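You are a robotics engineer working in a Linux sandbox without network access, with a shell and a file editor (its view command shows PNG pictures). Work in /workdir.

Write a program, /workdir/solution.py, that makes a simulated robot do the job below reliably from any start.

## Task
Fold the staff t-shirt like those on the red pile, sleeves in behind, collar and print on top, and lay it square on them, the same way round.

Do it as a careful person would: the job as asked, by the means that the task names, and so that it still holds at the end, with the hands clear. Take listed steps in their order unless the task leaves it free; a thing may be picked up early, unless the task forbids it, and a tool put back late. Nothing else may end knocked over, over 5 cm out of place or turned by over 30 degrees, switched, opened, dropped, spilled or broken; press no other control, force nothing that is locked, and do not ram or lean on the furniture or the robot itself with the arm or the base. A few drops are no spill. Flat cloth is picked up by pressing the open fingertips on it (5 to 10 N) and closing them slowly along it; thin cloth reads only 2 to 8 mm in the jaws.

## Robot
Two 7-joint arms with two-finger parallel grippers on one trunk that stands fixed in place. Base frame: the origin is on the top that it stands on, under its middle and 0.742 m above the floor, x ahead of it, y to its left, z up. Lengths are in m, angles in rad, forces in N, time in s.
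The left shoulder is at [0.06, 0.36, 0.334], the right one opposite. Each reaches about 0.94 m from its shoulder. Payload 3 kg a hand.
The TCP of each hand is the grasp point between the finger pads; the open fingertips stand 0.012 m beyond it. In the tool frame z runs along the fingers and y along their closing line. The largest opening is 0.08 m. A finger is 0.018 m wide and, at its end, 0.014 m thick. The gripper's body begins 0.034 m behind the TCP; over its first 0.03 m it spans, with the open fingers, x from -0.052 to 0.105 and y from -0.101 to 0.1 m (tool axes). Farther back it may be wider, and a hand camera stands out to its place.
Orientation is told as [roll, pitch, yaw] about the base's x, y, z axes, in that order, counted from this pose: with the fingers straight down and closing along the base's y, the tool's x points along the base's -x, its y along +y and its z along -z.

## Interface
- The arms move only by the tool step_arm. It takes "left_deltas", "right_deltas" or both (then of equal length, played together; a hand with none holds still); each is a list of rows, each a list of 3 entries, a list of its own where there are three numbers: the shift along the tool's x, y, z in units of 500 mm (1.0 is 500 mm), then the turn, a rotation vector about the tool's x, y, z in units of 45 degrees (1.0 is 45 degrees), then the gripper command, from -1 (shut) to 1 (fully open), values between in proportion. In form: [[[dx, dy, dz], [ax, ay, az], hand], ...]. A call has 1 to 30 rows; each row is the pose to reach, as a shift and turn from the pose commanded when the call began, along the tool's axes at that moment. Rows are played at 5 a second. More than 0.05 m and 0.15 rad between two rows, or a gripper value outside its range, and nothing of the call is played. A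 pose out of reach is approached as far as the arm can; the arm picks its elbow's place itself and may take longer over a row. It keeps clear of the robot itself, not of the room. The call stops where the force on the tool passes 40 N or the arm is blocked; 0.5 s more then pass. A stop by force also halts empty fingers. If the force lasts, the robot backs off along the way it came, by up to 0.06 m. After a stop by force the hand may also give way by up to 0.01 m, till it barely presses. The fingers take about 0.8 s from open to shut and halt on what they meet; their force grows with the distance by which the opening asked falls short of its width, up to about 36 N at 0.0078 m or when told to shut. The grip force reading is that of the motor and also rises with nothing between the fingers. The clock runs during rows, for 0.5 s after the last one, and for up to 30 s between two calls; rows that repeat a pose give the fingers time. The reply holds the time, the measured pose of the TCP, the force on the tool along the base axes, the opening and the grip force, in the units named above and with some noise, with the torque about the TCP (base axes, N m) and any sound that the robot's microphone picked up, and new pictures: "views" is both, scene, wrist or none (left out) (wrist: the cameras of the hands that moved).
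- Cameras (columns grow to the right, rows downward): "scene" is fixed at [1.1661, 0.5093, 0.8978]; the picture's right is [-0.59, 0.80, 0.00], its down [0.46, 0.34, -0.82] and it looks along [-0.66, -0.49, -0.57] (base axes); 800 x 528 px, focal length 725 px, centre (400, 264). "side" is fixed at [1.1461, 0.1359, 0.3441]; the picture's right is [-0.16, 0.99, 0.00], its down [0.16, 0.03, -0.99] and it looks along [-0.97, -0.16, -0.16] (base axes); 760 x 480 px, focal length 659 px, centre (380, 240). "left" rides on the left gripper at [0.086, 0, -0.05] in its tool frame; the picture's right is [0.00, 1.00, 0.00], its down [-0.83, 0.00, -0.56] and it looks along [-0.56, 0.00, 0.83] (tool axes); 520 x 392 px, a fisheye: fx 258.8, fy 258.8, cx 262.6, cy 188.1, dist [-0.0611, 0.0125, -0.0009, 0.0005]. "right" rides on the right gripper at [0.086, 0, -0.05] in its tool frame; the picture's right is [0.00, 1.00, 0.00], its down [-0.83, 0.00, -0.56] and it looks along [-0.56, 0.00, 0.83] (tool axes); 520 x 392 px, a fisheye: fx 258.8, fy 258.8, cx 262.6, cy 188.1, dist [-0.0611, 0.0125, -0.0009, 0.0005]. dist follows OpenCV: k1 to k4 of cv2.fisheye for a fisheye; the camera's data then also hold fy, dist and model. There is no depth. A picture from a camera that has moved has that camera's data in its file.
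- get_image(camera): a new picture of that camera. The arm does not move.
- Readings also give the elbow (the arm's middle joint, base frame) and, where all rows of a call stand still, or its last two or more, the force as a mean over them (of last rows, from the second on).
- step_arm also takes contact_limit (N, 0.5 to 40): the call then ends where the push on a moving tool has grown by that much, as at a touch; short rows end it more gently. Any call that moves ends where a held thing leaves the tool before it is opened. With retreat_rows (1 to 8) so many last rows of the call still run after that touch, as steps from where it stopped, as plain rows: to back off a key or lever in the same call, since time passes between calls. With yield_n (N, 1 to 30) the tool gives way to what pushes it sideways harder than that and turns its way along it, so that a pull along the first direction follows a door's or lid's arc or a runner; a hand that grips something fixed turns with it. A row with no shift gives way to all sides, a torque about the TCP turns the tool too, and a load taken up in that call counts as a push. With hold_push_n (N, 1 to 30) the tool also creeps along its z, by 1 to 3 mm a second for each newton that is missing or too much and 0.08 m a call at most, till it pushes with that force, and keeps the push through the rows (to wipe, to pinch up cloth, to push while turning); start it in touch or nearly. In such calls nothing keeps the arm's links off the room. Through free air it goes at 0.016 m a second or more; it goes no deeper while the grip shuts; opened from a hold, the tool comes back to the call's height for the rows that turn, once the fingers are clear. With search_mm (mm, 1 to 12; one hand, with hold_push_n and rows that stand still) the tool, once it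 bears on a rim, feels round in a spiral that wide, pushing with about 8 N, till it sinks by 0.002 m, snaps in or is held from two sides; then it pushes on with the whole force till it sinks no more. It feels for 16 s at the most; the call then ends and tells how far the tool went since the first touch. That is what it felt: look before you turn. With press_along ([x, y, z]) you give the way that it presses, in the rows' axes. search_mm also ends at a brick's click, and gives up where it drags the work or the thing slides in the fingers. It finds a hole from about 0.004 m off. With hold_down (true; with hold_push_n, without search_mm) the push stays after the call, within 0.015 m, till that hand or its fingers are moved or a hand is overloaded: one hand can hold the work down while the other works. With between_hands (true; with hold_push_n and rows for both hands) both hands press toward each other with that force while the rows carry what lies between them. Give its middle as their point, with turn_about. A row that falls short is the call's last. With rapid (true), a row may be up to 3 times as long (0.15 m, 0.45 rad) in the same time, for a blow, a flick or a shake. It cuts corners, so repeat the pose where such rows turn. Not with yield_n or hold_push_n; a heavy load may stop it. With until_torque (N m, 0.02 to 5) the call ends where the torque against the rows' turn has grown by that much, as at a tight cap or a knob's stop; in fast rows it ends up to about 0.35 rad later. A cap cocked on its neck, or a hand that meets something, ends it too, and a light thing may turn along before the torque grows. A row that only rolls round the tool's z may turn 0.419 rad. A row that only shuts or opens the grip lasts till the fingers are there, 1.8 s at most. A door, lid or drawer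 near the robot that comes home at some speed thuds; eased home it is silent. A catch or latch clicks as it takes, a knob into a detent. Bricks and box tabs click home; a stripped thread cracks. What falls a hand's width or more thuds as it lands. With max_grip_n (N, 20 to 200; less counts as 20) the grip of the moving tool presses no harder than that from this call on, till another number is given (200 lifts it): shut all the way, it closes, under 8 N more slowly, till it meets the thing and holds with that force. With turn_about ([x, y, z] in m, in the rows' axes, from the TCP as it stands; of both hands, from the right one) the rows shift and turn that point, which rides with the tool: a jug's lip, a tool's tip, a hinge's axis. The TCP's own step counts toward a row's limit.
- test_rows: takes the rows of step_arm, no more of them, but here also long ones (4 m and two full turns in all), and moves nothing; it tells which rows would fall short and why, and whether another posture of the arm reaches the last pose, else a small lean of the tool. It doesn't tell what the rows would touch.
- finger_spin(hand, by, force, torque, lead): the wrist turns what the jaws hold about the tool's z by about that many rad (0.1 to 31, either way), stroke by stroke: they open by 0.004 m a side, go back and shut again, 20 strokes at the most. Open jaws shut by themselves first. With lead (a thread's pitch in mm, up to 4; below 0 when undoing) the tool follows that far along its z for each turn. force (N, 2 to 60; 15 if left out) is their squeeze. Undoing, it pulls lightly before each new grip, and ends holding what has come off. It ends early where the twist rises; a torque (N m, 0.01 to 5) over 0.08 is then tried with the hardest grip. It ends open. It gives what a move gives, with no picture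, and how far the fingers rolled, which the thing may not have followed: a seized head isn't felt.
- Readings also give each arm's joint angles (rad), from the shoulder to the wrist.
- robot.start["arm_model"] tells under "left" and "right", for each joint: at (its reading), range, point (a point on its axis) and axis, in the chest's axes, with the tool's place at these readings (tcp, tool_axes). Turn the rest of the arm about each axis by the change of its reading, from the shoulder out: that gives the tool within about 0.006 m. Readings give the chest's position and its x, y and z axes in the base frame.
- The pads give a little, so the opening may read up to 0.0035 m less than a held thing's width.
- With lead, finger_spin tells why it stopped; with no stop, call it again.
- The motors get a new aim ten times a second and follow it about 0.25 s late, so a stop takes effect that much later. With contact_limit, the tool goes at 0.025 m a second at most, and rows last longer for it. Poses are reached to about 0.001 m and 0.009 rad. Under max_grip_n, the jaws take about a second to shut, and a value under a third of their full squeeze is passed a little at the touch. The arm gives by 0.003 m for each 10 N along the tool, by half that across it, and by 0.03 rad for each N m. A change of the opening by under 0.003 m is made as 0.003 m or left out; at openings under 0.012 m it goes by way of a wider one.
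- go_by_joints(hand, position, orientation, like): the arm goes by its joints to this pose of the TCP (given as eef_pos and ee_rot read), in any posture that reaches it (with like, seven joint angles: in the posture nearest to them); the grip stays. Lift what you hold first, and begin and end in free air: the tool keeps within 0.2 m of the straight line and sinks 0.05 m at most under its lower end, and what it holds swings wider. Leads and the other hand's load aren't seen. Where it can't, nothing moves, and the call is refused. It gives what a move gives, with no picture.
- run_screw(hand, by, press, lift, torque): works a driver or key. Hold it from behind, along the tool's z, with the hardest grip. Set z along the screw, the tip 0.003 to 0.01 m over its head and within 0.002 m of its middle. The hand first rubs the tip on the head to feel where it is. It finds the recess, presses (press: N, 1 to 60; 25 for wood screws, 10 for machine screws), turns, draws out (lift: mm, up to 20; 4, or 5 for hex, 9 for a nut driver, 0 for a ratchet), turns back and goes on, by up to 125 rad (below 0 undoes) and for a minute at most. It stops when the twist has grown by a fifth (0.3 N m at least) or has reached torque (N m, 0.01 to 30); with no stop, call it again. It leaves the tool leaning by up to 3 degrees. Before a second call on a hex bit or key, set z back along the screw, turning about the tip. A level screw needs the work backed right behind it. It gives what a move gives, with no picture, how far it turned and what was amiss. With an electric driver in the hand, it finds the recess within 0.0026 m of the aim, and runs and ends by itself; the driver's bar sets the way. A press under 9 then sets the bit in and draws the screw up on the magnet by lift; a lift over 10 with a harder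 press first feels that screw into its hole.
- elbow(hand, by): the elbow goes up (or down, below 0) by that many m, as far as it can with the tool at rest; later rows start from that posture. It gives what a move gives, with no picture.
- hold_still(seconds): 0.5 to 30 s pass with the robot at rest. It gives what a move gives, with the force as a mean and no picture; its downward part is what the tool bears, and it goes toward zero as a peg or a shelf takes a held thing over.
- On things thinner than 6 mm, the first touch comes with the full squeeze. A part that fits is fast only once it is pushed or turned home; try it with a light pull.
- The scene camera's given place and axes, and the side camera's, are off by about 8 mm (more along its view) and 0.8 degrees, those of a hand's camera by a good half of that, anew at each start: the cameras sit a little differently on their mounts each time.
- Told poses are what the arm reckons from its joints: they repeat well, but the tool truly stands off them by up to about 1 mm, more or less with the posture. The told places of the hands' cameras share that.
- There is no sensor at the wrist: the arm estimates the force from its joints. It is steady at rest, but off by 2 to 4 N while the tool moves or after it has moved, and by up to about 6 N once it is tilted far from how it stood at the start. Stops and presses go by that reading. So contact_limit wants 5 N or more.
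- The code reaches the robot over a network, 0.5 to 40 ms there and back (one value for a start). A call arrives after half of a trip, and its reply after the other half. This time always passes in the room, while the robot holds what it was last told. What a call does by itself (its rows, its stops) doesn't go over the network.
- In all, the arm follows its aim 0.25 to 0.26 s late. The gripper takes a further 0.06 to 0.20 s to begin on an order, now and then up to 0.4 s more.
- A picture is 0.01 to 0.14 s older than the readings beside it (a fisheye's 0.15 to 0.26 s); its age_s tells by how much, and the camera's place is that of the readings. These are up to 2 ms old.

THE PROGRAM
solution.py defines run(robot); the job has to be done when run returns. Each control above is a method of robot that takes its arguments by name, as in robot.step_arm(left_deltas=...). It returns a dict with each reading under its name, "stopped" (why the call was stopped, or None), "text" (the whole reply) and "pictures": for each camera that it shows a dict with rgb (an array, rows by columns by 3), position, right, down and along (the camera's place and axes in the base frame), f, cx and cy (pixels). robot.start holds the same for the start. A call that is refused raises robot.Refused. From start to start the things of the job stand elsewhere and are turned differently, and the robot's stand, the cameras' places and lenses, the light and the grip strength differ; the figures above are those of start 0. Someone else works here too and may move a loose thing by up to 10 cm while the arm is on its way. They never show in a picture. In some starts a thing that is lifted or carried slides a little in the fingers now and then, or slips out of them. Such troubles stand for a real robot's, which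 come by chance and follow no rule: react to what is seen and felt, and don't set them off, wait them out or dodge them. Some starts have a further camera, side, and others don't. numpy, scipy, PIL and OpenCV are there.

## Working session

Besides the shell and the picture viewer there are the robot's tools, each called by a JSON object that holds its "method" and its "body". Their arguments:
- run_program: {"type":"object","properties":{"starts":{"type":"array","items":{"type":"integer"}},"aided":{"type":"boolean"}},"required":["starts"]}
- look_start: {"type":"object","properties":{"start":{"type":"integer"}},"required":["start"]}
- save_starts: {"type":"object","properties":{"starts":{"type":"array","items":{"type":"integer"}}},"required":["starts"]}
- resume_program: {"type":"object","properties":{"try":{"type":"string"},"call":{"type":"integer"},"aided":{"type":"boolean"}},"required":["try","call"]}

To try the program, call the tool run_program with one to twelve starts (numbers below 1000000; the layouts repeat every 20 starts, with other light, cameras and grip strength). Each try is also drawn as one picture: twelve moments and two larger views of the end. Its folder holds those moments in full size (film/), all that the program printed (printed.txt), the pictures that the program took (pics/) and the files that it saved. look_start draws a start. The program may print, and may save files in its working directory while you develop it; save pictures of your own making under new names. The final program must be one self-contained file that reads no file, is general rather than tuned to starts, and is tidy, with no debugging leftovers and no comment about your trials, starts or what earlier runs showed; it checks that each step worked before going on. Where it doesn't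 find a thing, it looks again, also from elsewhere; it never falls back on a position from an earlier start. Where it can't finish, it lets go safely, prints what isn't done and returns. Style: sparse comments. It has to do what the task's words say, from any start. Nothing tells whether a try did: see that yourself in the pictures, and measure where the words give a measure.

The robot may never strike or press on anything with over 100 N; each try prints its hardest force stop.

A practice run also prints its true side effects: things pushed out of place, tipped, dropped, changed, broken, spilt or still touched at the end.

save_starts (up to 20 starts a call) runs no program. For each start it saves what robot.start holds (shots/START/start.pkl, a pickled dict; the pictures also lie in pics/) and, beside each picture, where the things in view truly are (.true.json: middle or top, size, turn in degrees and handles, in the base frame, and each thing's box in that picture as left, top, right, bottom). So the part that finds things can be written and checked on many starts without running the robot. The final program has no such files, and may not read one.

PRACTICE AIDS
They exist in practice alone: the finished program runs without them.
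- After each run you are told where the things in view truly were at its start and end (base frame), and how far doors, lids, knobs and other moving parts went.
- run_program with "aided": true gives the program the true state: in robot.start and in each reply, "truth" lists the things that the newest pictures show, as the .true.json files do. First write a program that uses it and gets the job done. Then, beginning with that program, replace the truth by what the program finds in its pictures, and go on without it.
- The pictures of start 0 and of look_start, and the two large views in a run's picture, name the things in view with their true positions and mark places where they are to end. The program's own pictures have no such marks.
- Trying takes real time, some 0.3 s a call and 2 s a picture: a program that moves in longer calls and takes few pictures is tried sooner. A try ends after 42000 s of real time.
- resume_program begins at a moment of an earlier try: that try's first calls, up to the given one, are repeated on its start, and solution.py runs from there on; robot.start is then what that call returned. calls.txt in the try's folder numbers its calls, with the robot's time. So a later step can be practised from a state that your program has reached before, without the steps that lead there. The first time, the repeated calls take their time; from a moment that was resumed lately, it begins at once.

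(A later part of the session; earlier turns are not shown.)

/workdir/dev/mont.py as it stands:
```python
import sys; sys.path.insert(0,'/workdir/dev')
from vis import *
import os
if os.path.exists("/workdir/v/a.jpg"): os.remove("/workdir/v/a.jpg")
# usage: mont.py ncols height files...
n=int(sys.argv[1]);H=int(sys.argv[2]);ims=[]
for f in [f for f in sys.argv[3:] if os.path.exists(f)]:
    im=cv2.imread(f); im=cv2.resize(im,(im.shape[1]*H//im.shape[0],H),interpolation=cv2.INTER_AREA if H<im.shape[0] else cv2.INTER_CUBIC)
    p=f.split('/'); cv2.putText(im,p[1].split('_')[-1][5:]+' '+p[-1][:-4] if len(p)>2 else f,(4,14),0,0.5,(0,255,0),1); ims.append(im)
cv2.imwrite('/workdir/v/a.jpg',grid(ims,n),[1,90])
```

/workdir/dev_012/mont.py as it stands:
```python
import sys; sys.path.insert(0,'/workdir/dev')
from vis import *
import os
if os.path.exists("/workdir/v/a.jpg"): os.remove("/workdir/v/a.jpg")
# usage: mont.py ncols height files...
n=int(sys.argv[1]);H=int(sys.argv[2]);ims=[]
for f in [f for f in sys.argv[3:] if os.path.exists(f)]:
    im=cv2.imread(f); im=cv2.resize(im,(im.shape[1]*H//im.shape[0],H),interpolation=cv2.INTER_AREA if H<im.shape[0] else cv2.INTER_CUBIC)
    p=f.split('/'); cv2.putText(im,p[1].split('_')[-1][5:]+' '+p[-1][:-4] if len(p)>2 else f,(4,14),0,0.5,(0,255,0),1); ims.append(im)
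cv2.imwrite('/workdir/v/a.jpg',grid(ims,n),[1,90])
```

```bash
cd /workdir && cat dev/sight.py; cat dev/spy.py; cat dev/build.sh
```

```text
CELL = 0.0025
CORNER = np.array([-0.2, -0.8, 0.0])
GRID = CORNER + CELL * np.stack(np.meshgrid(np.arange(500), np.arange(700), [0], indexing="ij"), -1)[:, :, 0]
PILE_HEIGHT = 0.04
PILE_SIZE = np.array([0.345, 0.27])


class Frame:
    """A place on the table with a direction: `a` runs from collar to fold, `l` to its left."""

    def __init__(self, origin, angle):
        self.origin, self.angle = np.asarray(origin, float), angle
        self.a, self.l = toward(angle), toward(angle + np.pi / 2)

    def __call__(self, along=0.0, across=0.0, up=0.0):
        along, across, up = (np.asarray(v, float)[..., None] for v in (along, across, up))
        return self.origin + along * self.a + across * self.l + up * UP

    def local(self, p):
        return np.sum((p - self.origin) * self.a, -1), np.sum((p - self.origin) * self.l, -1)


def pile_gap(pile, p):
    along, across = pile.local(p)
    return np.maximum(abs(along) - PILE_SIZE[0] / 2, abs(across) - PILE_SIZE[1] / 2)


class View:
    """A hand camera's picture as layers that can be read at points of the room (NaN where unseen)."""

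    def __init__(self, picture, trim=(0, 0, 0)):
        self.camera = picture
        self.axes = np.stack([picture[axis] for axis in ("right", "down", "along")], 1)
        self.position = picture["position"] + self.axes @ trim
        rgb = cv2.GaussianBlur(picture["rgb"].astype(np.float32), (0, 0), 0.6)
        plain = (rgb.min(2) > 40) & (rgb.max(2) < 240) & (rgb.min(2) > 0.65 * rgb.max(2))
        if plain.sum() > 500:
            rgb /= np.median(rgb[plain] / rgb[plain][:, 1:2], 0)
        r, g, b = np.moveaxis(rgb, 2, 0)
        row, col = np.indices(r.shape)
        across = abs(col - picture["cx"])
        hidden = (row > 335) | ((row > 250) & (across > 60)) | (np.hypot(across, row - picture["cy"]) > 250)
        blind = np.where(hidden, np.nan, 0)
        self.ink = np.clip(np.minimum(((g - b) / (r + 30) - 0.10) / 0.15, (g - 70) / 70), 0, 1) + blind
        self.cloth = np.clip(((r - g) / (r + 20) - 0.17) / 0.25 + 1.2 * self.ink, 0, 1)
        self.grey = np.log(g + 10) + blind

    def read(self, layer, points):
        c = self.camera
        x, y, z = np.moveaxis((points - self.position) @ self.axes, -1, 0)
        r = np.hypot(x, y) + 1e-9
        t = np.arctan2(r, z)
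        scale = t * np.polyval([*c["dist"][::-1], 1], t * t) / r
        where = [c["fy"] * scale * y + c["cy"], c["f"] * scale * x + c["cx"]]
        return ndimage.map_coordinates(getattr(self, layer), where, order=1, cval=np.nan)


def common(views, layer, points):
    return np.nan_to_num(np.fmin.reduce([v.read(layer, points) for v in views]))


def clearest(views, layer, points):
    """Each point as seen by the nearest camera that has it in view."""
    values = np.array([v.read(layer, points) for v in views])
    distance = np.array([length(points - v.position) for v in views]) + 9 * np.isnan(values)
    return np.nan_to_num(np.take_along_axis(values, distance.argmin(0)[None], 0)[0])


def blur(field, size):
    return cv2.GaussianBlur(field.astype(np.float32), (0, 0), size / CELL)


def lookup(field, points):
    cells = np.moveaxis((points - CORNER)[..., :2] / CELL, -1, 0)
    return ndimage.map_coordinates(field, cells, order=1, mode="nearest")


def largest(mask):
    labels, count = ndimage.label(mask)
    return labels == np.argmax(np.bincount(labels.ravel())[1:]) + 1 if count else mask


def outline(mask):
    contours, _ = cv2.findContours(mask.astype(np.uint8), cv2.RETR_EXTERNAL, cv2.CHAIN_APPROX_NONE)
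    cells = max(contours, key=len)[:, 0]
    return GRID[cells[:, 1], cells[:, 0]]


def run_out(cloth, starts, way, reach):
    """How far the cloth goes on from each start along a direction (NaN if it does not end within reach)."""
    steps = np.arange(0, reach, 0.001)
    bare = lookup(cloth, np.atleast_2d(starts)[:, None] + steps[:, None] * way) < 0.5
    return np.where(bare.any(1) & ~bare[:, 0], steps[bare.argmax(1)], np.nan)


def sides(cloth, frame, reach=0.21):
    """Distances from a folded shirt's axes to its left, right, fold and collar edges."""
    along, across = np.linspace(-0.12, 0.14, 14), np.linspace(-0.11, 0.11, 12)
    return (along, across, *(run_out(cloth, frame(along), s * frame.l, reach - 0.04) for s in (1, -1)),
            *(run_out(cloth, frame(0, across), s * frame.a, reach) for s in (1, -1)))


def plan_view(views, height):
    return [clearest(views, layer, GRID + height * UP) for layer in ("cloth", "ink")]


def find_print(cloth, ink):
    emblem = largest((blur(ink, 0.012) > 0.4) & (blur(cloth - ink, 0.04) > 0.15))
    return GRID[emblem].mean(0) if emblem.sum() * CELL ** 2 > 0.004 else None


def find_pile(views, table):
    cloth, ink = plan_view(views, table + PILE_HEIGHT)
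    middle = find_print(cloth, ink)
    if middle is None:
        return None, 0
    middle[2] = table
    angles = np.radians(np.arange(0, 360, 3.0))
    guesses = Frame((middle - 0.075 * toward(angles))[:, None], angles[:, None])
    along, across = (m.ravel() for m in np.meshgrid(np.linspace(-0.21, 0.21, 43), np.linspace(-0.17, 0.17, 35)))
    weight = np.where((abs(along) < PILE_SIZE[0] / 2) & (abs(across) < PILE_SIZE[1] / 2), 2.0, -1.0)
    best = np.argmax(lookup(cloth, guesses(along, across)) @ weight)
    pile = Frame(guesses.origin[best, 0], angles[best])
    for _ in range(2):
        along, across, left, right, fold, collar = sides(cloth, pile)

        def misfit(q):
            return np.concatenate([left - q[1] - q[2] * along - PILE_SIZE[1] / 2,
                                   right + q[1] + q[2] * along - PILE_SIZE[1] / 2,
                                   fold - q[0] + q[2] * across - PILE_SIZE[0] / 2,
                                   collar + q[0] - q[2] * across - PILE_SIZE[0] / 2])

        q = least_squares(lambda q: np.nan_to_num(misfit(q)), np.zeros(3), loss="soft_l1", f_scale=0.004).x
        pile = Frame(pile(q[0], q[1]), pile.angle + q[2])
    return pile, np.mean(abs(misfit(q)) < 0.015)


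def find_brink(views, pile):
    """The table's front edge: a line at table height that every view shows in the same place."""
    angles = pile.angle + np.radians(np.arange(-40, 40, 0.5))
    offsets, run = np.arange(0.15, 0.45, 0.003), np.arange(-0.1, 0.86, 0.008)
    scores = []
    for angle in angles:
        points = Frame(pile.origin, angle)(offsets[:, None], run)
        contrast = []
        for v in views:
            grey = np.where(v.read("cloth", points) > 0.1, np.nan, v.read("grey", points))
            jump = abs((grey[3:] - grey[:-3]).reshape(len(offsets) - 3, -1, 6).mean(2))
            contrast.append(np.minimum(np.nan_to_num(jump), 0.25).mean(1))
        scores.append(contrast)
    scores = np.array(scores)
    agreed = ndimage.maximum_filter(scores, (3, 1, 7)).min(1) + 0.2 * scores.mean(1)
    i, j = np.unravel_index(agreed.argmax(), agreed.shape)
    return Frame(pile.origin + (offsets[j] + 0.0045) * toward(angles[i]), angles[i])


def loose_cloth(views, pile, height=0.005):
    cloth = common(views, "cloth", GRID + (pile.origin[2] + height) * UP)
    mask = largest(blur((cloth > 0.5) & (pile_gap(pile, GRID) > 0.02), 0.004) > 0.5)
    return ndimage.binary_fill_holes(mask) if mask.sum() * CELL ** 2 > 0.015 else None


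def tips(mask):
    """Points where the cloth's outline sticks out, each with its outward direction, the sharpest first."""
    rim = outline(mask)
    around = lookup(blur(mask, 0.05), rim) + 0.3 * lookup(blur(mask, 0.02), rim)
    found = []
    for i in np.argsort(around):
        if all(length(rim[i] - p) > 0.08 for p, _ in found):
            near = GRID[mask][length(GRID[mask] - rim[i]) < 0.07]
            found.append((rim[i], unit(rim[i] - near.mean(0))))
    return found


def smooth_rim(mask):
    rim = ndimage.gaussian_filter1d(outline(mask), 1.0, axis=0, mode="wrap")
    run = np.cumsum(length(rim - np.roll(rim, 1, 0)))
    return np.stack([np.interp(np.arange(0, run[-1], CELL), run, c, period=run[-1]) for c in rim.T], 1)


def find_collar(mask, expected, leeway):
    """The neck's frame and the shoulders' edges, left then right: two horns on the outline with a hollow between."""
    rim = smooth_rim(mask)
    if np.cross(rim, np.roll(rim, -1, 0))[:, 2].sum() < 0:
        rim = rim[::-1]
    before, after = unit(rim - np.roll(rim, 7, 0)), unit(np.roll(rim, -7, 0) - rim)
    bend = np.arctan2(np.cross(before, after)[:, 2], np.sum(before * after, 1))
    horns = np.flatnonzero((bend > 0.45) & (bend == ndimage.maximum_filter1d(bend, 15, mode="wrap")))
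    best, found = 3.0, (None, None)
    for i in horns:
        for j in horns[(abs((horns - i) % len(rim) * CELL - 0.17) < 0.06)]:
            neck = Frame((rim[i] + rim[j]) / 2, heading(rim[i] - rim[j]) - np.pi / 2)
            hollow = neck.local(np.roll(rim, -i, 0)[:(j - i) % len(rim)])[0]
            edges = [rim[(k + way * np.arange(70)) % len(rim)] for k, way in ((i, -1), (j, 1))]
            slopes = [np.arctan2(*neck.local(neck.origin + e[40] - e[0]) * np.array([1, s])) for e, s in zip(edges, (1, -1))]
            misfit = length([(length(rim[i] - rim[j]) - 0.155) / 0.025, np.log(max(hollow.mean(), 1e-4) / 0.013) / 0.55,
                             *((slope - 0.5) / 0.3 for slope in slopes), wrap(neck.angle - expected.angle) / 0.5,
                             length((neck.origin - expected.origin) * LEVEL) / leeway])
            if misfit < best:
                best, found = misfit, (Frame(neck(0.016, 0, expected.origin[2]), neck.angle), edges)
    log('collar', best)  #dev
    return found


def lowest_corner(views, centre):
    """The lowest part of the hanging cloth near a point, from its outlines in several views."""
    span = np.arange(-0.17, 0.17, 0.005)
    points = centre + np.stack(np.meshgrid(span, span, span[12:], indexing="ij"), -1)
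    labels, _ = ndimage.label(np.all([v.read("cloth", points) > 0.4 for v in views], 0), np.ones((3, 3, 3)))
    solid = points[(np.bincount(labels.ravel()) > 150)[labels] & (labels > 0)]
    if not len(solid):
        return None
    bottom = solid[np.argsort(solid[:, 2])[3]]
    end = solid[(solid[:, 2] < bottom[2] + 0.03) & (length(solid - bottom) < 0.06)]
    return np.append(end.mean(0)[:2], bottom[2])


import json as _json, time as _time, traceback as _tb
_LOG=open('log.txt','w')
def log(*a):
    print(*[np.round(x,4).tolist() if isinstance(x,(np.ndarray,float)) else x for x in a],file=_LOG,flush=True)
class Spy:
    def __init__(s,robot): s._r=robot; s.start=robot.start; s.Refused=robot.Refused; s.n=0; s.truth=robot.start.get('truth'); s.shirt=None; s.note(robot.start)
    def note(s,r):
        for t in r.get('truth') or []:
            if t['name']=='staff t-shirt': s.shirt=t; log('   truth',t)
    def __getattr__(s,name):
        def call(**k):
            t0=_time.time(); s.n+=1
            try: r=getattr(s._r,name)(**k)
            except s.Refused as e: log('#',s.n,name,'REFUSED',e); raise
            for c,v in (r.get('pictures') or {}).items():
                cv2.imwrite(f'c{s.n:03d}_{c}.png',v['rgb'][...,::-1])
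                _json.dump({k:(x.tolist() if isinstance(x,np.ndarray) else x) for k,x in v.items() if k!='rgb'},open(f'c{s.n:03d}_{c}.json','w'))
            extra=[l for l in r['text'].split('\n') if not l.startswith(('left_','right_','chest','time_s','left joints allow','right joints allow','stops so far','stopped in'))]
            fn=[f.name for f in _tb.extract_stack() if f.filename==__file__ and f.name not in('call','move','run','test','fits','go')][-2:]
            if 'left_eef_pos' in r and name!='test_rows':
                log('#',s.n,'/'.join(fn),'t',r['time_s'],*[f"{h[0]}{np.round(r[h+'_eef_pos'],3).tolist()} w{r[h+'_gripper_width']}" for h in HANDS if h+'_deltas' in k or k.get('hand')==h],list(r.get('pictures') or '') or '',r['stopped'] or '',extra or '')
                log('   state',*[(r[h+'_joint angles'],r[h+'_force']) for h in HANDS],'real',round(_time.time()-t0,1))
            else: log('#',s.n,'/'.join(fn),name,extra)
            s.note(r)
            return r
        return call
_run=run
def run(robot):
    try: _run(Spy(robot))
    except Exception: log(_tb.format_exc()); print('EXC')
cd /workdir; cat dev/motion.py dev/sight.py dev/plan.py dev/job.py dev/spy.py > solution.py
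```

```bash
cd /workdir && cat dev/fin.py dev/pick.py dev/tr.py dev/why.sh dev/jl.py; python3 dev/fin.py 014 2 18 17 4 7
```

```text
# fin.py run starts: half fold and final state, rectified, with the true pile box
import sys,re,ast; sys.path.insert(0,'dev')
from vis import *; from ortho import ortho; from pick import *
run=sys.argv[1]; ims=[]
for s in sys.argv[2:]:
    d=f'runs/{run}_start{s}'; L=open(d+'/log.txt').read()
    P=[t for t in json.load(open(f'shots/{int(s)%20}/pics/000_scene.true.json'))['things'] if t['name'].startswith('folded')][0]
    print(P); print(re.search('trim.*',L)[0][-130:])
    o,a=re.search(r'\nhalve (\[.*?\]) (\S+)',L).groups(); o=np.array(eval(o)); a=np.radians(float(a))
    f=pick(run,'look/photo',6,'right',s)[0]; print(at(f))
    ims.append(ortho(f,o+.165*np.array([np.cos(a),np.sin(a),0]),a,.01,(.25,.3),box=[(.372,.286)]))
    f=pick(run,'look/photo',-1,'right',s)[0]; print(at(f))
    for g,z in((pick(run,'look/photo',1,'right',s)[0],.035),(f,.045)): ims.append(ortho(g,P['centre'],np.radians(P['yaw']-90),z,box=[(.372,.286)]))
cv2.imwrite('v/a.jpg',grid(ims,3)[...,::-1],[1,92])
# pick.py run fnpattern index cam starts... -> prints picture files of the index-th call whose fn matches and has pictures
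import sys,re,os,glob
def pick(run,pat,idx,cam,s):
    d=f'runs/{run}_start{s}'; c=[]
    for l in open(d+'/log.txt'):
        m=re.match(r'# (\d+) (\S+)',l)
        if m and re.search(pat,m[2]):
            fs=[f for k in(['left','right'] if cam=='hand' else [cam]) for f in glob.glob(f'{d}/c{int(m[1]):03d}_{k}.png')]
            if fs: c.append(fs[0])
    return c if idx=='all' else c[int(idx):][:1] if -len(c)<=int(idx) else []
if __name__=='__main__':
    print(*[f for s in sys.argv[5:] for i in sys.argv[3].split(',') for f in pick(*sys.argv[1:3],i,sys.argv[4],s)])
def truths(d):
    import ast
    T={};n=0
    for l in open(d+'/log.txt'):
        if l.startswith('# '): n=int(l.split()[1])
        elif l.startswith('   truth'): T[n]=ast.literal_eval(l[9:])
    return T
def at(f):
    T=truths(os.path.dirname(f)); n=int(os.path.basename(f)[1:4]); return T[max(k for k in T if k<=n)]
# tr.py run fnpattern starts...: truth keypoints after the matching calls
import sys,re,ast,numpy as np
def cm(p): return '('+','.join(str(int(round(x*100))) for x in p)+')'
for s in sys.argv[3:]:
    print('==',s); cur=None
    for l in open(f'runs/{sys.argv[1]}_start{s}/log.txt'):
        m=re.match(r'# (\d+) (\S+)',l)
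        if m: cur=l if re.search(sys.argv[2],m[2]) else None
        elif cur and l.startswith('   truth'):
            t=ast.literal_eval(l[9:]); hs=' '.join(h+cm(ast.literal_eval(p))+f'w{float(w)*1000:.0f}' for h,p,w in re.findall(r'([lr])(\[.*?\]) w([\d.]+)',cur))
            print(cur.split()[1],hs,*[n+cm(c) for n,c in zip(('H0','H1','S2','S3'),t['own_corners'])],'N'+cm(t['neck']))
# why.sh run : troubles in each log
for d in runs/$1_start*; do echo "== ${d#*start} $(grep '^collar' $d/log.txt | cut -c7-12 | tr -d '\n')"; grep -v 'truth\|state' $d/log.txt | grep 'short by\|Setback\|Error\|REFUSED\|^setback\|stopped in' | grep -v 'changed by as much\|raise Set' | sed 's/, approached as far as the arm can//' | cut -c1-${2:-260}; done
import sys,re,ast; sys.path.insert(0,'dev')
from vis import *
exec(''.join(open(f'dev/{n}.py').read() for n in('motion','sight','plan')))
src=open('dev/fake.py').read(); exec(src[src.index('def rod'):src.index('def ik')])
for s in sys.argv[3:]:
  M=pickle.load(open(f'shots/{int(s)%20}/start.pkl','rb'))['arm_model']; print('==',s)
  for l in open(f'runs/{sys.argv[1]}_start{s}/log.txt'):
    if l.startswith('# '): cur=l.split()[1:3]
    elif l.startswith('   state') and re.search(sys.argv[2],cur[1]):
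        q=[np.array(eval(x)) for x in re.findall(r'\((\[.*?\])',l)]; out=[]; sp=[]; mo=[]
        for h,qq in zip(HANDS,q):
            p,R,J,P=fk(M[h],qq); y,t=yaw_and_tilt(R); L,_=limbs(h,p,R); mo.append(L.copy())
            out.append(f"{h[0]} q{np.round(qq,1).tolist()} y{y:.1f} t{np.round(t[:2],1).tolist()} de{length(P[3]-L[10]):.2f}")
            L[7:11]=[L[7]+f*(P[3]-L[7]) for f in(0,.33,.66,1)]; L[11]=(P[3]+SHOULDER[h])/2; sp.append(L)
        g=[length(a[0][:,None]-a[1])-LIMB_RADII[:,None]-LIMB_RADII for a in(sp,mo)]
        print(cur[0],cur[1][-12:],*out,'gap %.3f %.3f'%(g[0].min(),g[1].min()),*np.unravel_index(g[0].argmin(),g[0].shape))
{'name': 'folded staff t-shirt', 'centre': [0.545, -0.277, 0.028], 'size': [0.286, 0.372, 0.02], 'yaw': 153.0, 'tilt': 0, 'foot_top_z': [0.019, 0.038], 'box': [194, 471, 486, 528]}
75, -0.2682, -0.005 ]), np.float64(61.6), np.float64(1.0)) (array([ 0.547 , -0.2686, -0.005 ]), np.float64(61.4), np.float64(1.0))
{'name': 'staff t-shirt', 'centre': [0.431, -0.13, 0.029], 'corners': [[0.441, -0.347, 0.052], [0.678, -0.184, 0.053], [0.372, 0.131, 0.011], [0.179, -0.082, 0.0]], 'top_z': 0.082, 'own_corners': [[0.508, -0.267, 0.04], [0.23, -0.081, 0.0], [0.278, 0.025, 0.009], [0.574, -0.236, 0.047]], 'lies_open': 0.4, 'neck': [0.323, -0.216, 0.006]}
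{'name': 'staff t-shirt', 'centre': [0.566, -0.253, 0.053], 'corners': [[0.361, -0.335, 0.068], [0.611, -0.47, 0.041], [0.741, -0.17, 0.074], [0.519, -0.064, 0.061]], 'top_z': 0.095, 'own_corners': [[0.506, -0.304, 0.048], [0.4, -0.287, 0.045], [0.545, -0.319, 0.051], [0.496, -0.29, 0.039]], 'lies_open': 0.28, 'neck': [0.478, -0.403, 0.04]}
{'name': 'folded staff t-shirt', 'centre': [0.515, -0.31, 0.023], 'size': [0.286, 0.372, 0.02], 'yaw': 128.0, 'tilt': 0, 'foot_top_z': [0.013, 0.033], 'box': [305, 446, 630, 528]}
at64(38.2), np.float64(0.9615384615384616)) (array([ 0.519 , -0.3041, -0.005 ]), np.float64(38.1), np.float64(0.9615384615384616))
{'name': 'staff t-shirt', 'centre': [0.396, 0.003, 0.009], 'corners': [[0.158, 0.079, 0.001], [0.36, -0.231, 0.005], [0.614, -0.157, 0.041], [0.449, 0.269, 0.001]], 'top_z': 0.057, 'own_corners': [[0.359, -0.194, -0.003], [0.249, 0.11, -0.005], [0.299, 0.154, 0.009], [0.485, -0.142, 0.019]], 'lies_open': 0.44, 'neck': [0.223, -0.022, -0.005]}
{'name': 'staff t-shirt', 'centre': [0.527, -0.303, 0.049], 'corners': [[0.303, -0.309, 0.046], [0.494, -0.51, 0.033], [0.732, -0.268, 0.055], [0.565, -0.09, 0.046]], 'top_z': 0.084, 'own_corners': [[0.47, -0.298, 0.035], [0.395, -0.263, 0.042], [0.457, -0.235, 0.041], [0.456, -0.371, 0.034]], 'lies_open': 0.31, 'neck': [0.385, -0.42, 0.034]}
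{'name': 'folded staff t-shirt', 'centre': [0.515, -0.348, 0.021], 'size': [0.286, 0.372, 0.02], 'yaw': 131.0, 'tilt': 0, 'foot_top_z': [0.012, 0.031], 'box': [244, 475, 410, 528]}
at64(41.1), np.float64(0.9423076923076923)) (array([ 0.5189, -0.3415, -0.005 ]), np.float64(40.9), np.float64(0.9615384615384616))
{'name': 'staff t-shirt', 'centre': [0.429, -0.094, 0.013], 'corners': [[0.525, -0.333, 0.033], [0.707, -0.146, 0.003], [0.36, 0.168, 0.018], [0.165, -0.085, -0.005]], 'top_z': 0.075, 'own_corners': [[0.519, -0.323, 0.033], [0.227, -0.046, -0.007], [0.245, 0.01, -0.007], [0.553, -0.181, 0.036]], 'lies_open': 0.45, 'neck': [0.326, -0.216, -0.006]}
{'name': 'staff t-shirt', 'centre': [0.552, -0.334, 0.043], 'corners': [[0.502, -0.556, 0.046], [0.771, -0.323, 0.05], [0.563, -0.128, 0.059], [0.303, -0.346, 0.051]], 'top_z': 0.078, 'own_corners': [[0.518, -0.327, 0.039], [0.418, -0.341, 0.037], [0.501, -0.412, 0.038], [0.466, -0.347, 0.032]], 'lies_open': 0.34, 'neck': [0.389, -0.468, 0.033]}
{'name': 'folded staff t-shirt', 'centre': [0.505, -0.331, 0.027], 'size': [0.286, 0.372, 0.02], 'yaw': 145.0, 'tilt': 0, 'foot_top_z': [0.017, 0.036], 'box': [251, 485, 570, 528]}
at64(54.8), np.float64(0.9615384615384616)) (array([ 0.5066, -0.3244, -0.005 ]), np.float64(54.6), np.float64(0.9615384615384616))
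{'name': 'staff t-shirt', 'centre': [0.43, -0.186, 0.027], 'corners': [[0.457, -0.411, 0.042], [0.678, -0.293, 0.04], [0.425, 0.081, 0.006], [0.194, 0.013, 0.0]], 'top_z': 0.076, 'own_corners': [[0.485, -0.362, 0.048], [0.274, -0.115, -0.001], [0.209, -0.007, -0.002], [0.536, -0.282, 0.041]], 'lies_open': 0.45, 'neck': [0.301, -0.251, -0.001]}
{'name': 'staff t-shirt', 'centre': [0.558, -0.282, 0.05], 'corners': [[0.304, -0.364, 0.046], [0.544, -0.52, 0.039], [0.739, -0.201, 0.053], [0.504, -0.104, 0.052]], 'top_z': 0.102, 'own_corners': [[0.51, -0.22, 0.038], [0.65, -0.306, 0.053], [0.471, -0.382, 0.039], [0.461, -0.301, 0.037]], 'lies_open': 0.3, 'neck': [0.438, -0.456, 0.038]}
{'name': 'folded staff t-shirt', 'centre': [0.58, -0.358, 0.027], 'size': [0.286, 0.372, 0.02], 'yaw': 155.0, 'tilt': 0, 'foot_top_z': [0.017, 0.036], 'box': [258, 474, 553, 528]}
16, -0.3476, -0.005 ]), np.float64(63.9), np.float64(1.0)) (array([ 0.5807, -0.3495, -0.005 ]), np.float64(63.8), np.float64(1.0))
{'name': 'staff t-shirt', 'centre': [0.405, -0.075, 0.016], 'corners': [[0.158, -0.125, 0.005], [0.482, -0.249, 0.04], [0.664, -0.082, 0.014], [0.308, 0.159, 0.015]], 'top_z': 0.076, 'own_corners': [[0.498, -0.239, 0.038], [0.227, -0.101, -0.001], [0.226, -0.006, -0.002], [0.591, -0.176, 0.04]], 'lies_open': 0.39, 'neck': [0.272, -0.169, -0.001]}
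{'name': 'staff t-shirt', 'centre': [0.597, -0.336, 0.053], 'corners': [[0.385, -0.427, 0.043], [0.652, -0.52, 0.048], [0.773, -0.282, 0.052], [0.548, -0.136, 0.061]], 'top_z': 0.096, 'own_corners': [[0.537, -0.34, 0.042], [0.482, -0.396, 0.043], [0.604, -0.405, 0.06], [0.524, -0.391, 0.037]], 'lies_open': 0.28, 'neck': [0.503, -0.491, 0.038]}
```

View /workdir/v/a.jpg

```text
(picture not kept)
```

```bash
cd /workdir && python3 dev/tr.py 014 'halve|take_sh' 2 18 17 4 7 3; for s in 2 18 17 4 7 3; do grep '^halve\|^neck\|^pinch\|^crease\|^spread' runs/014_start$s/log.txt | cut -c1-250; done; python3 dev/mont.py 4 330 $(python3 dev/pick.py 014 halve all scene 2 18 17 4 7 3)
```

```text
== 2
21 r(26,-28,3)w50 H0(60,-43,6) H1(36,-37,4) S2(41,19,3) S3(29,-46,0) N(26,-9,0)
22 r(26,-28,2)w50 H0(60,-43,6) H1(36,-37,4) S2(41,19,3) S3(29,-45,0) N(26,-9,0)
23 l(41,18,4)w50 H0(60,-43,6) H1(36,-37,4) S2(42,18,-2) S3(29,-45,0) N(25,-9,0)
24 l(35,7,2)w50 H0(60,-43,6) H1(36,-37,4) S2(42,18,-2) S3(29,-45,0) N(25,-9,0)
25 l(35,7,1)w50 H0(60,-43,6) H1(36,-37,4) S2(42,18,-2) S3(29,-45,0) N(25,-9,0)
26 l(35,7,1)w4 r(27,-28,2)w4 H0(60,-43,6) H1(36,-37,4) S2(42,17,-2) S3(27,-43,0) N(26,-8,0)
27 l(25,-4,70)w4 r(50,-29,70)w4 H0(60,-24,12) H1(25,-3,9) S2(24,-4,53) S3(49,-30,54) N(35,-18,64)
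28 l(20,-9,68)w4 r(45,-34,68)w4 H0(52,-25,10) H1(25,-4,7) S2(20,-9,50) S3(45,-35,52) N(30,-23,62)
29 l(45,15,32)w4 r(69,-9,32)w4 H0(51,-27,4) H1(24,-7,0) S2(44,14,15) S3(68,-12,17) N(54,1,26)
30 l(31,1,21)w4 r(55,-23,21)w4 H0(51,-27,4) H1(24,-7,0) S2(31,4,3) S3(61,-20,5) N(41,-12,14)
31 l(20,-10,2)w4 r(44,-34,7)w4 H0(51,-27,4) H1(23,-8,0) S2(28,2,1) S3(57,-24,5) N(32,-21,1)
32 l(20,-10,2)w40 r(44,-34,7)w40 H0(51,-27,4) H1(23,-8,0) S2(28,2,1) S3(57,-24,5) N(32,-22,1)
== 18
20 r(24,-18,2)w50 H0(56,-39,4) H1(35,-28,4) S2(46,25,2) S3(25,-36,0) N(26,1,0)
21 r(24,-18,1)w50 H0(56,-39,4) H1(35,-28,4) S2(46,25,2) S3(25,-36,0) N(26,1,0)
22 l(46,24,4)w50 H0(56,-39,4) H1(35,-28,4) S2(48,25,1) S3(25,-36,0) N(26,1,0)
23 l(40,14,2)w50 H0(56,-39,4) H1(35,-28,4) S2(48,25,1) S3(25,-36,0) N(26,1,0)
24 l(40,14,1)w50 H0(56,-39,4) H1(35,-28,4) S2(48,25,1) S3(25,-36,0) N(26,1,0)
25 l(40,14,1)w4 r(24,-18,1)w4 H0(56,-39,4) H1(35,-28,4) S2(47,25,1) S3(24,-35,0) N(27,0,0)
26 l(26,12,70)w4 r(42,-22,70)w4 H0(45,-17,10) H1(33,14,10) S2(23,14,52) S3(39,-21,52) N(30,-6,68)
27 l(20,9,68)w4 r(35,-25,68)w4 H0(41,-20,8) H1(27,11,8) S2(20,10,49) S3(33,-23,50) N(24,-9,66)
28 l(51,24,32)w4 r(67,-10,32)w4 H0(36,-19,0) H1(27,12,0) S2(51,24,13) S3(63,-9,14) N(55,5,30)
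29 l(33,15,20)w4 r(49,-18,20)w4 H0(36,-19,0) H1(27,12,0) S2(34,17,2) S3(54,-14,4) N(38,-3,18)
30 l(19,9,2)w4 r(35,-25,6)w4 H0(36,-19,0) H1(25,11,0) S2(30,15,1) S3(49,-15,4) N(24,-9,1)
31 l(19,9,2)w40 r(35,-25,6)w40 H0(36,-19,0) H1(25,11,0) S2(30,15,1) S3(48,-14,2) N(22,-2,0)
== 17
23 r(26,-22,2)w50 H0(62,-36,4) H1(41,-29,4) S2(38,25,4) S3(27,-39,-1) N(24,-4,0)
24 r(26,-22,1)w50 H0(62,-36,4) H1(41,-29,4) S2(38,25,4) S3(27,-39,-1) N(24,-4,0)
25 l(38,24,4)w50 H0(62,-36,4) H1(41,-29,4) S2(37,23,-6) S3(27,-39,-1) N(24,-4,0)
26 l(33,13,2)w50 H0(62,-36,4) H1(41,-29,4) S2(37,23,-6) S3(27,-39,-1) N(24,-4,0)
27 l(33,13,1)w50 H0(62,-36,4) H1(41,-29,4) S2(37,23,-6) S3(27,-39,-1) N(24,-4,0)
28 l(33,13,1)w4 r(26,-22,1)w4 H0(62,-36,4) H1(41,-29,4) S2(37,24,-4) S3(27,-38,-1) N(25,-3,-1)
29 l(24,-3,70)w3 r(50,-25,70)w3 H0(54,-31,12) H1(27,0,9) S2(20,-3,53) S3(50,-26,52) N(35,-16,66)
30 l(19,-8,68)w3 r(45,-30,68)w3 H0(55,-31,10) H1(25,-2,8) S2(18,-8,50) S3(44,-31,50) N(31,-21,64)
31 l(41,18,32)w3 r(68,-4,32)w3 H0(52,-32,3) H1(24,-3,-1) S2(41,18,14) S3(67,-5,15) N(53,5,28)
32 l(29,3,21)w3 r(55,-19,20)w3 H0(52,-32,3) H1(24,-3,-1) S2(28,5,3) S3(57,-17,4) N(41,-9,16)
33 l(19,-8,2)w3 r(45,-31,7)w3 H0(52,-32,3) H1(23,-5,-1) S2(24,1,-1) S3(55,-18,4) N(32,-20,0)
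34 l(19,-8,2)w40 r(45,-31,7)w40 H0(52,-32,3) H1(23,-5,-1) S2(24,1,-1) S3(55,-18,4) N(33,-22,-1)
== 4
21 r(27,-22,2)w50 H0(69,-32,5) H1(39,-30,4) S2(38,25,4) S3(27,-39,0) N(26,-3,0)
22 r(27,-22,2)w50 H0(69,-32,5) H1(39,-30,4) S2(38,25,4) S3(27,-39,0) N(26,-3,0)
23 l(38,24,4)w50 H0(69,-32,5) H1(39,-30,4) S2(41,23,-6) S3(27,-39,0) N(26,-3,0)
24 l(33,13,2)w50 H0(69,-32,5) H1(39,-30,4) S2(41,23,-6) S3(27,-39,0) N(26,-3,0)
25 l(33,13,1)w50 H0(69,-32,5) H1(39,-30,4) S2(41,23,-6) S3(27,-39,0) N(26,-3,0)
26 l(33,13,1)w4 r(27,-22,2)w4 H0(69,-32,5) H1(39,-30,4) S2(40,23,-6) S3(26,-38,0) N(27,-3,0)
27 l(25,-5,70)w4 r(46,-35,70)w3 H0(55,-37,13) H1(27,-8,9) S2(19,-6,53) S3(42,-34,53) N(32,-22,67)
28 l(20,-9,68)w4 r(40,-39,68)w3 H0(49,-32,12) H1(28,-8,8) S2(13,-10,51) S3(38,-38,51) N(26,-26,64)
29 l(48,10,32)w4 r(69,-19,33)w3 H0(48,-36,5) H1(28,-10,0) S2(42,10,15) S3(66,-17,15) N(54,-6,28)
30 l(32,-1,21)w4 r(53,-30,21)w3 H0(48,-36,5) H1(28,-10,0) S2(27,-1,3) S3(57,-25,4) N(39,-17,16)
31 l(20,-10,2)w4 r(40,-39,7)w3 H0(48,-36,5) H1(27,-11,0) S2(21,0,0) S3(54,-28,4) N(29,-24,1)
32 l(20,-10,2)w40 r(40,-39,7)w40 H0(48,-36,5) H1(27,-12,0) S2(21,-1,0) S3(54,-28,4) N(30,-25,0)
== 7
20 r(30,-28,2)w50 H0(64,-45,4) H1(42,-33,3) S2(41,20,4) S3(33,-46,0) N(27,-11,0)
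21 r(30,-28,1)w50 H0(64,-45,4) H1(42,-33,3) S2(41,20,4) S3(33,-46,0) N(27,-11,0)
22 l(41,19,4)w50 H0(64,-45,4) H1(42,-33,3) S2(42,21,2) S3(33,-46,0) N(27,-11,0)
23 l(34,6,3)w50 H0(64,-45,4) H1(42,-33,3) S2(42,21,2) S3(33,-46,0) N(27,-11,0)
24 l(34,6,1)w50 H0(64,-45,4) H1(42,-33,3) S2(42,21,2) S3(33,-46,0) N(27,-11,0)
25 l(34,6,1)w4 r(30,-28,2)w3 H0(64,-45,4) H1(42,-33,3) S2(40,20,1) S3(32,-44,0) N(28,-10,0)
26 l(21,-5,70)w4 r(53,-24,71)w4 H0(56,-15,11) H1(25,-5,10) S2(19,-7,53) S3(55,-24,52) N(36,-17,69)
27 l(17,-11,68)w4 r(50,-30,69)w4 H0(55,-21,9) H1(23,-6,8) S2(16,-13,51) S3(52,-30,50) N(32,-23,67)
28 l(34,19,33)w4 r(67,0,33)w4 H0(53,-25,4) H1(23,-8,0) S2(33,16,15) S3(68,-1,14) N(49,7,31)
29 l(25,2,21)w4 r(57,-17,21)w4 H0(53,-25,4) H1(23,-8,0) S2(24,1,3) S3(61,-15,3) N(39,-10,19)
30 l(17,-12,2)w4 r(50,-30,7)w4 H0(53,-25,4) H1(23,-10,0) S2(23,-1,0) S3(60,-17,3) N(32,-23,2)
31 l(17,-12,2)w40 r(50,-30,7)w40 H0(50,-24,4) H1(23,-10,0) S2(23,-1,0) S3(59,-18,4) N(27,-17,0)
== 3
21 r(23,16,2)w50 H0(55,-11,0) H1(32,2,0) S2(52,54,4) S3(16,0,0) N(32,33,0)
22 r(23,16,1)w50 H0(55,-11,0) H1(32,2,0) S2(52,54,4) S3(16,0,0) N(32,33,0)
23 l(51,53,4)w50 H0(55,-11,0) H1(32,2,0) S2(53,55,-1) S3(16,0,0) N(32,33,0)
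24 l(44,45,2)w50 H0(55,-11,0) H1(32,2,0) S2(52,55,-1) S3(16,0,0) N(32,33,0)
25 l(44,45,1)w50 H0(55,-11,0) H1(32,2,0) S2(52,55,-1) S3(16,0,0) N(32,33,0)
26 l(44,45,1)w3 r(23,16,1)w6 H0(55,-11,0) H1(32,3,0) S2(51,55,1) S3(16,3,0) N(31,32,0)
27 l(31,22,70)w2 r(37,-15,70)w6 H0(41,-14,12) H1(27,18,21) S2(35,16,60) S3(34,-19,54) N(32,2,66)
28 l(24,20,68)w2 r(30,-17,68)w6 H0(37,-15,10) H1(21,18,19) S2(28,14,58) S3(28,-20,52) N(25,1,64)
29 l(58,26,32)w2 r(64,-11,32)w6 H0(36,-10,1) H1(42,21,1) S2(62,20,22) S3(62,-14,15) N(59,7,28)
30 l(38,23,20)w2 r(45,-14,20)w6 H0(36,-10,1) H1(42,21,1) S2(45,17,12) S3(47,-16,4) N(40,4,16)
31 l(23,20,2)w2 r(30,-17,6)w6 H0(35,-12,1) H1(35,19,0) S2(33,16,3) S3(43,-17,4) N(26,0,0)
32 l(23,20,2)w38 r(30,-17,6)w40 H0(35,-11,1) H1(35,19,0) S2(33,15,3) S3(43,-17,4) N(24,1,0)
pinch {'left': ([0.186, -0.049, -0.005], 0.29, -0.18, 0.0, 0.0)}
spread [0.29, -0.1, -0.0032] 10.0 0.6899 [0.5915, -0.4078, 0.1018]
neck [0.2593, -0.0845, -0.0032] -6.161 [-0.0434, 0.0034]
pinch {'right': ([0.266, -0.279, -0.003], 0.0, 0.12, 0.52, 0.0), 'left': ([0.35, 0.073, -0.003], 2.44, 0.0, 0.0, 0.0)}
halve [0.29, -0.25, -0.0032] 45.0 0.1725 0.6265
crease False [0.29, -0.25, -0.0032] 40.1243 [0.0, 0.0] 0.334 [0.333, 0.343, 0.335] 0.2572
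pinch {'right': ([0.23, -0.11, -0.003], 0.7, 0.0, 0.16, 0.0), 'left': ([0.428, 0.058, -0.003], 3.84, 0.0, 0.0, 0.0)}
pinch {'left': ([0.31, -0.015, -0.005], 0.16, 0.0, 0.0, 0.0)}
spread [0.31, -0.03, -0.0083] 5.0 0.6841 [0.5823, -0.3572, 0.0967]
neck [0.2599, 0.0092, -0.0083] -24.2372 [-0.068, 0.0198]
pinch {'right': ([0.244, -0.176, -0.008], 0.01, 0.23, 0.4, 0.0), 'left': ([0.397, 0.136, -0.008], 1.92, 0.7, 0.0, 0.0)}
halve [0.23, -0.1, -0.0083] 25.0 0.1885 0.6265
crease False [0.23, -0.1, -0.0083] 29.6505 [0.0, 0.0] 0.377 [0.336, 0.366, 0.377] 0.2285
pinch {'right': ([0.253, 0.081, -0.008], 0.52, 0.0, 0.0, 0.0), 'left': ([0.46, 0.199, -0.008], 3.66, 0.0, -0.12, 0.0)}
pinch {'left': ([0.426, 0.011, -0.005], -2.86, 0.0, 0.0, 0.0)}
spread [0.28, -0.05, -0.0047] 15.0 0.6894 [0.635, -0.3178, 0.1003]
neck [0.2453, -0.0306, -0.0047] -7.0373 [-0.0463, 0.0099]
pinch {'right': ([0.261, -0.218, -0.005], 0.17, 0.12, 0.44, 0.0), 'left': ([0.333, 0.131, -0.005], 2.47, 0.12, 0.0, 0.0)}
halve [0.29, -0.23, -0.0047] 50.0 0.1725 0.6265
crease True [0.3158, -0.2155, -0.0047] 46.7847 [0.0277, -0.0105] 0.325 [0.305, 0.326, 0.325] 0.1987
pinch {'right': ([0.237, -0.086, -0.005], 0.82, 0.0, 0.04, 0.0), 'left': ([0.411, 0.099, -0.005], 3.96, 0.0, 0.0, 0.0)}
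pinch {'left': ([0.443, -0.041, -0.005], -2.9, -0.18, 0.0, 0.0)}
spread [0.28, -0.05, -0.0043] 15.0 0.6883 [0.6345, -0.3167, 0.1007]
neck [0.2542, -0.0214, -0.0043] 1.8655 [-0.0377, 0.0193]
pinch {'right': ([0.265, -0.216, -0.004], -0.01, 0.12, 0.44, 0.0), 'left': ([0.331, 0.13, -0.004], 2.44, 0.12, 0.0, 0.0)}
halve [0.26, -0.27, -0.0043] 35.0 0.1805 0.6265
crease False [0.26, -0.27, -0.0043] 27.6313 [0.0, 0.0] 0.332 [0.369, 0.347, 0.332] 0.235
pinch {'right': ([0.229, -0.121, -0.004], 0.48, 0.0, 0.24, 0.0), 'left': ([0.46, -0.0, -0.004], 3.62, 0.0, -0.08, 0.0)}
pinch {'left': ([0.526, -0.026, -0.005], -2.88, 0.0, 0.0, 0.0)}
spread [0.31, -0.1, -0.0019] 15.0 0.7082 [0.644, -0.3973, 0.1031]
neck [0.2727, -0.0971, -0.0019] 0.7225 [-0.0484, -0.0067]
pinch {'right': ([0.301, -0.278, -0.002], 0.24, 0.0, 0.36, 0.0), 'left': ([0.335, 0.064, -0.002], 2.64, 0.0, 0.0, 0.0)}
halve [0.31, -0.25, -0.0019] 60.0 0.1885 0.6265
crease False [0.31, -0.25, -0.0019] 59.6047 [0.0, 0.0] 0.363 [0.301, 0.359, 0.363] 0.234
pinch {'right': ([0.235, -0.089, -0.002], 1.04, 0.0, 0.08, 0.0), 'left': ([0.353, 0.111, -0.002], 4.18, 0.0, 0.0, 0.0)}
pinch {'left': ([0.282, 0.118, -0.005], -0.44, 0.0, 0.04, 0.0)}
spread [0.3, 0.31, -0.0075] -10.0 0.6838 [0.5689, -0.0743, 0.0975]
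neck [0.3044, 0.3396, -0.0075] -29.7701 [-0.0204, 0.0199]
pinch {'right': ([0.233, 0.16, -0.008], -0.44, 0.23, 0.0, 0.0), 'left': ([0.442, 0.454, -0.008], 2.01, -0.23, 0.0, 0.0)}
halve [0.22, 0.01, -0.0075] 10.0 0.1885 0.6265
crease True [0.2248, 0.0193, -0.0075] -0.0308 [0.0064, 0.0083] 0.325 [0.373, 0.356, 0.327] 0.1801
pinch {'right': ([0.265, 0.165, -0.008], -0.0, 0.0, -0.04, 0.0), 'left': ([0.521, 0.165, -0.008], 3.14, 0.0, -0.2, 0.0)}
```

View /workdir/v/a.jpg

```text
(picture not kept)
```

```bash
cd /workdir && python3 dev/mont.py 4 360 $(for s in 2 18 17 4 7 3; do python3 dev/pick.py 014 halve 0,1 left $s;  python3 dev/pick.py 014 halve 0,1 right $s; done)
```

```text
(no output)
```

View /workdir/v/a.jpg

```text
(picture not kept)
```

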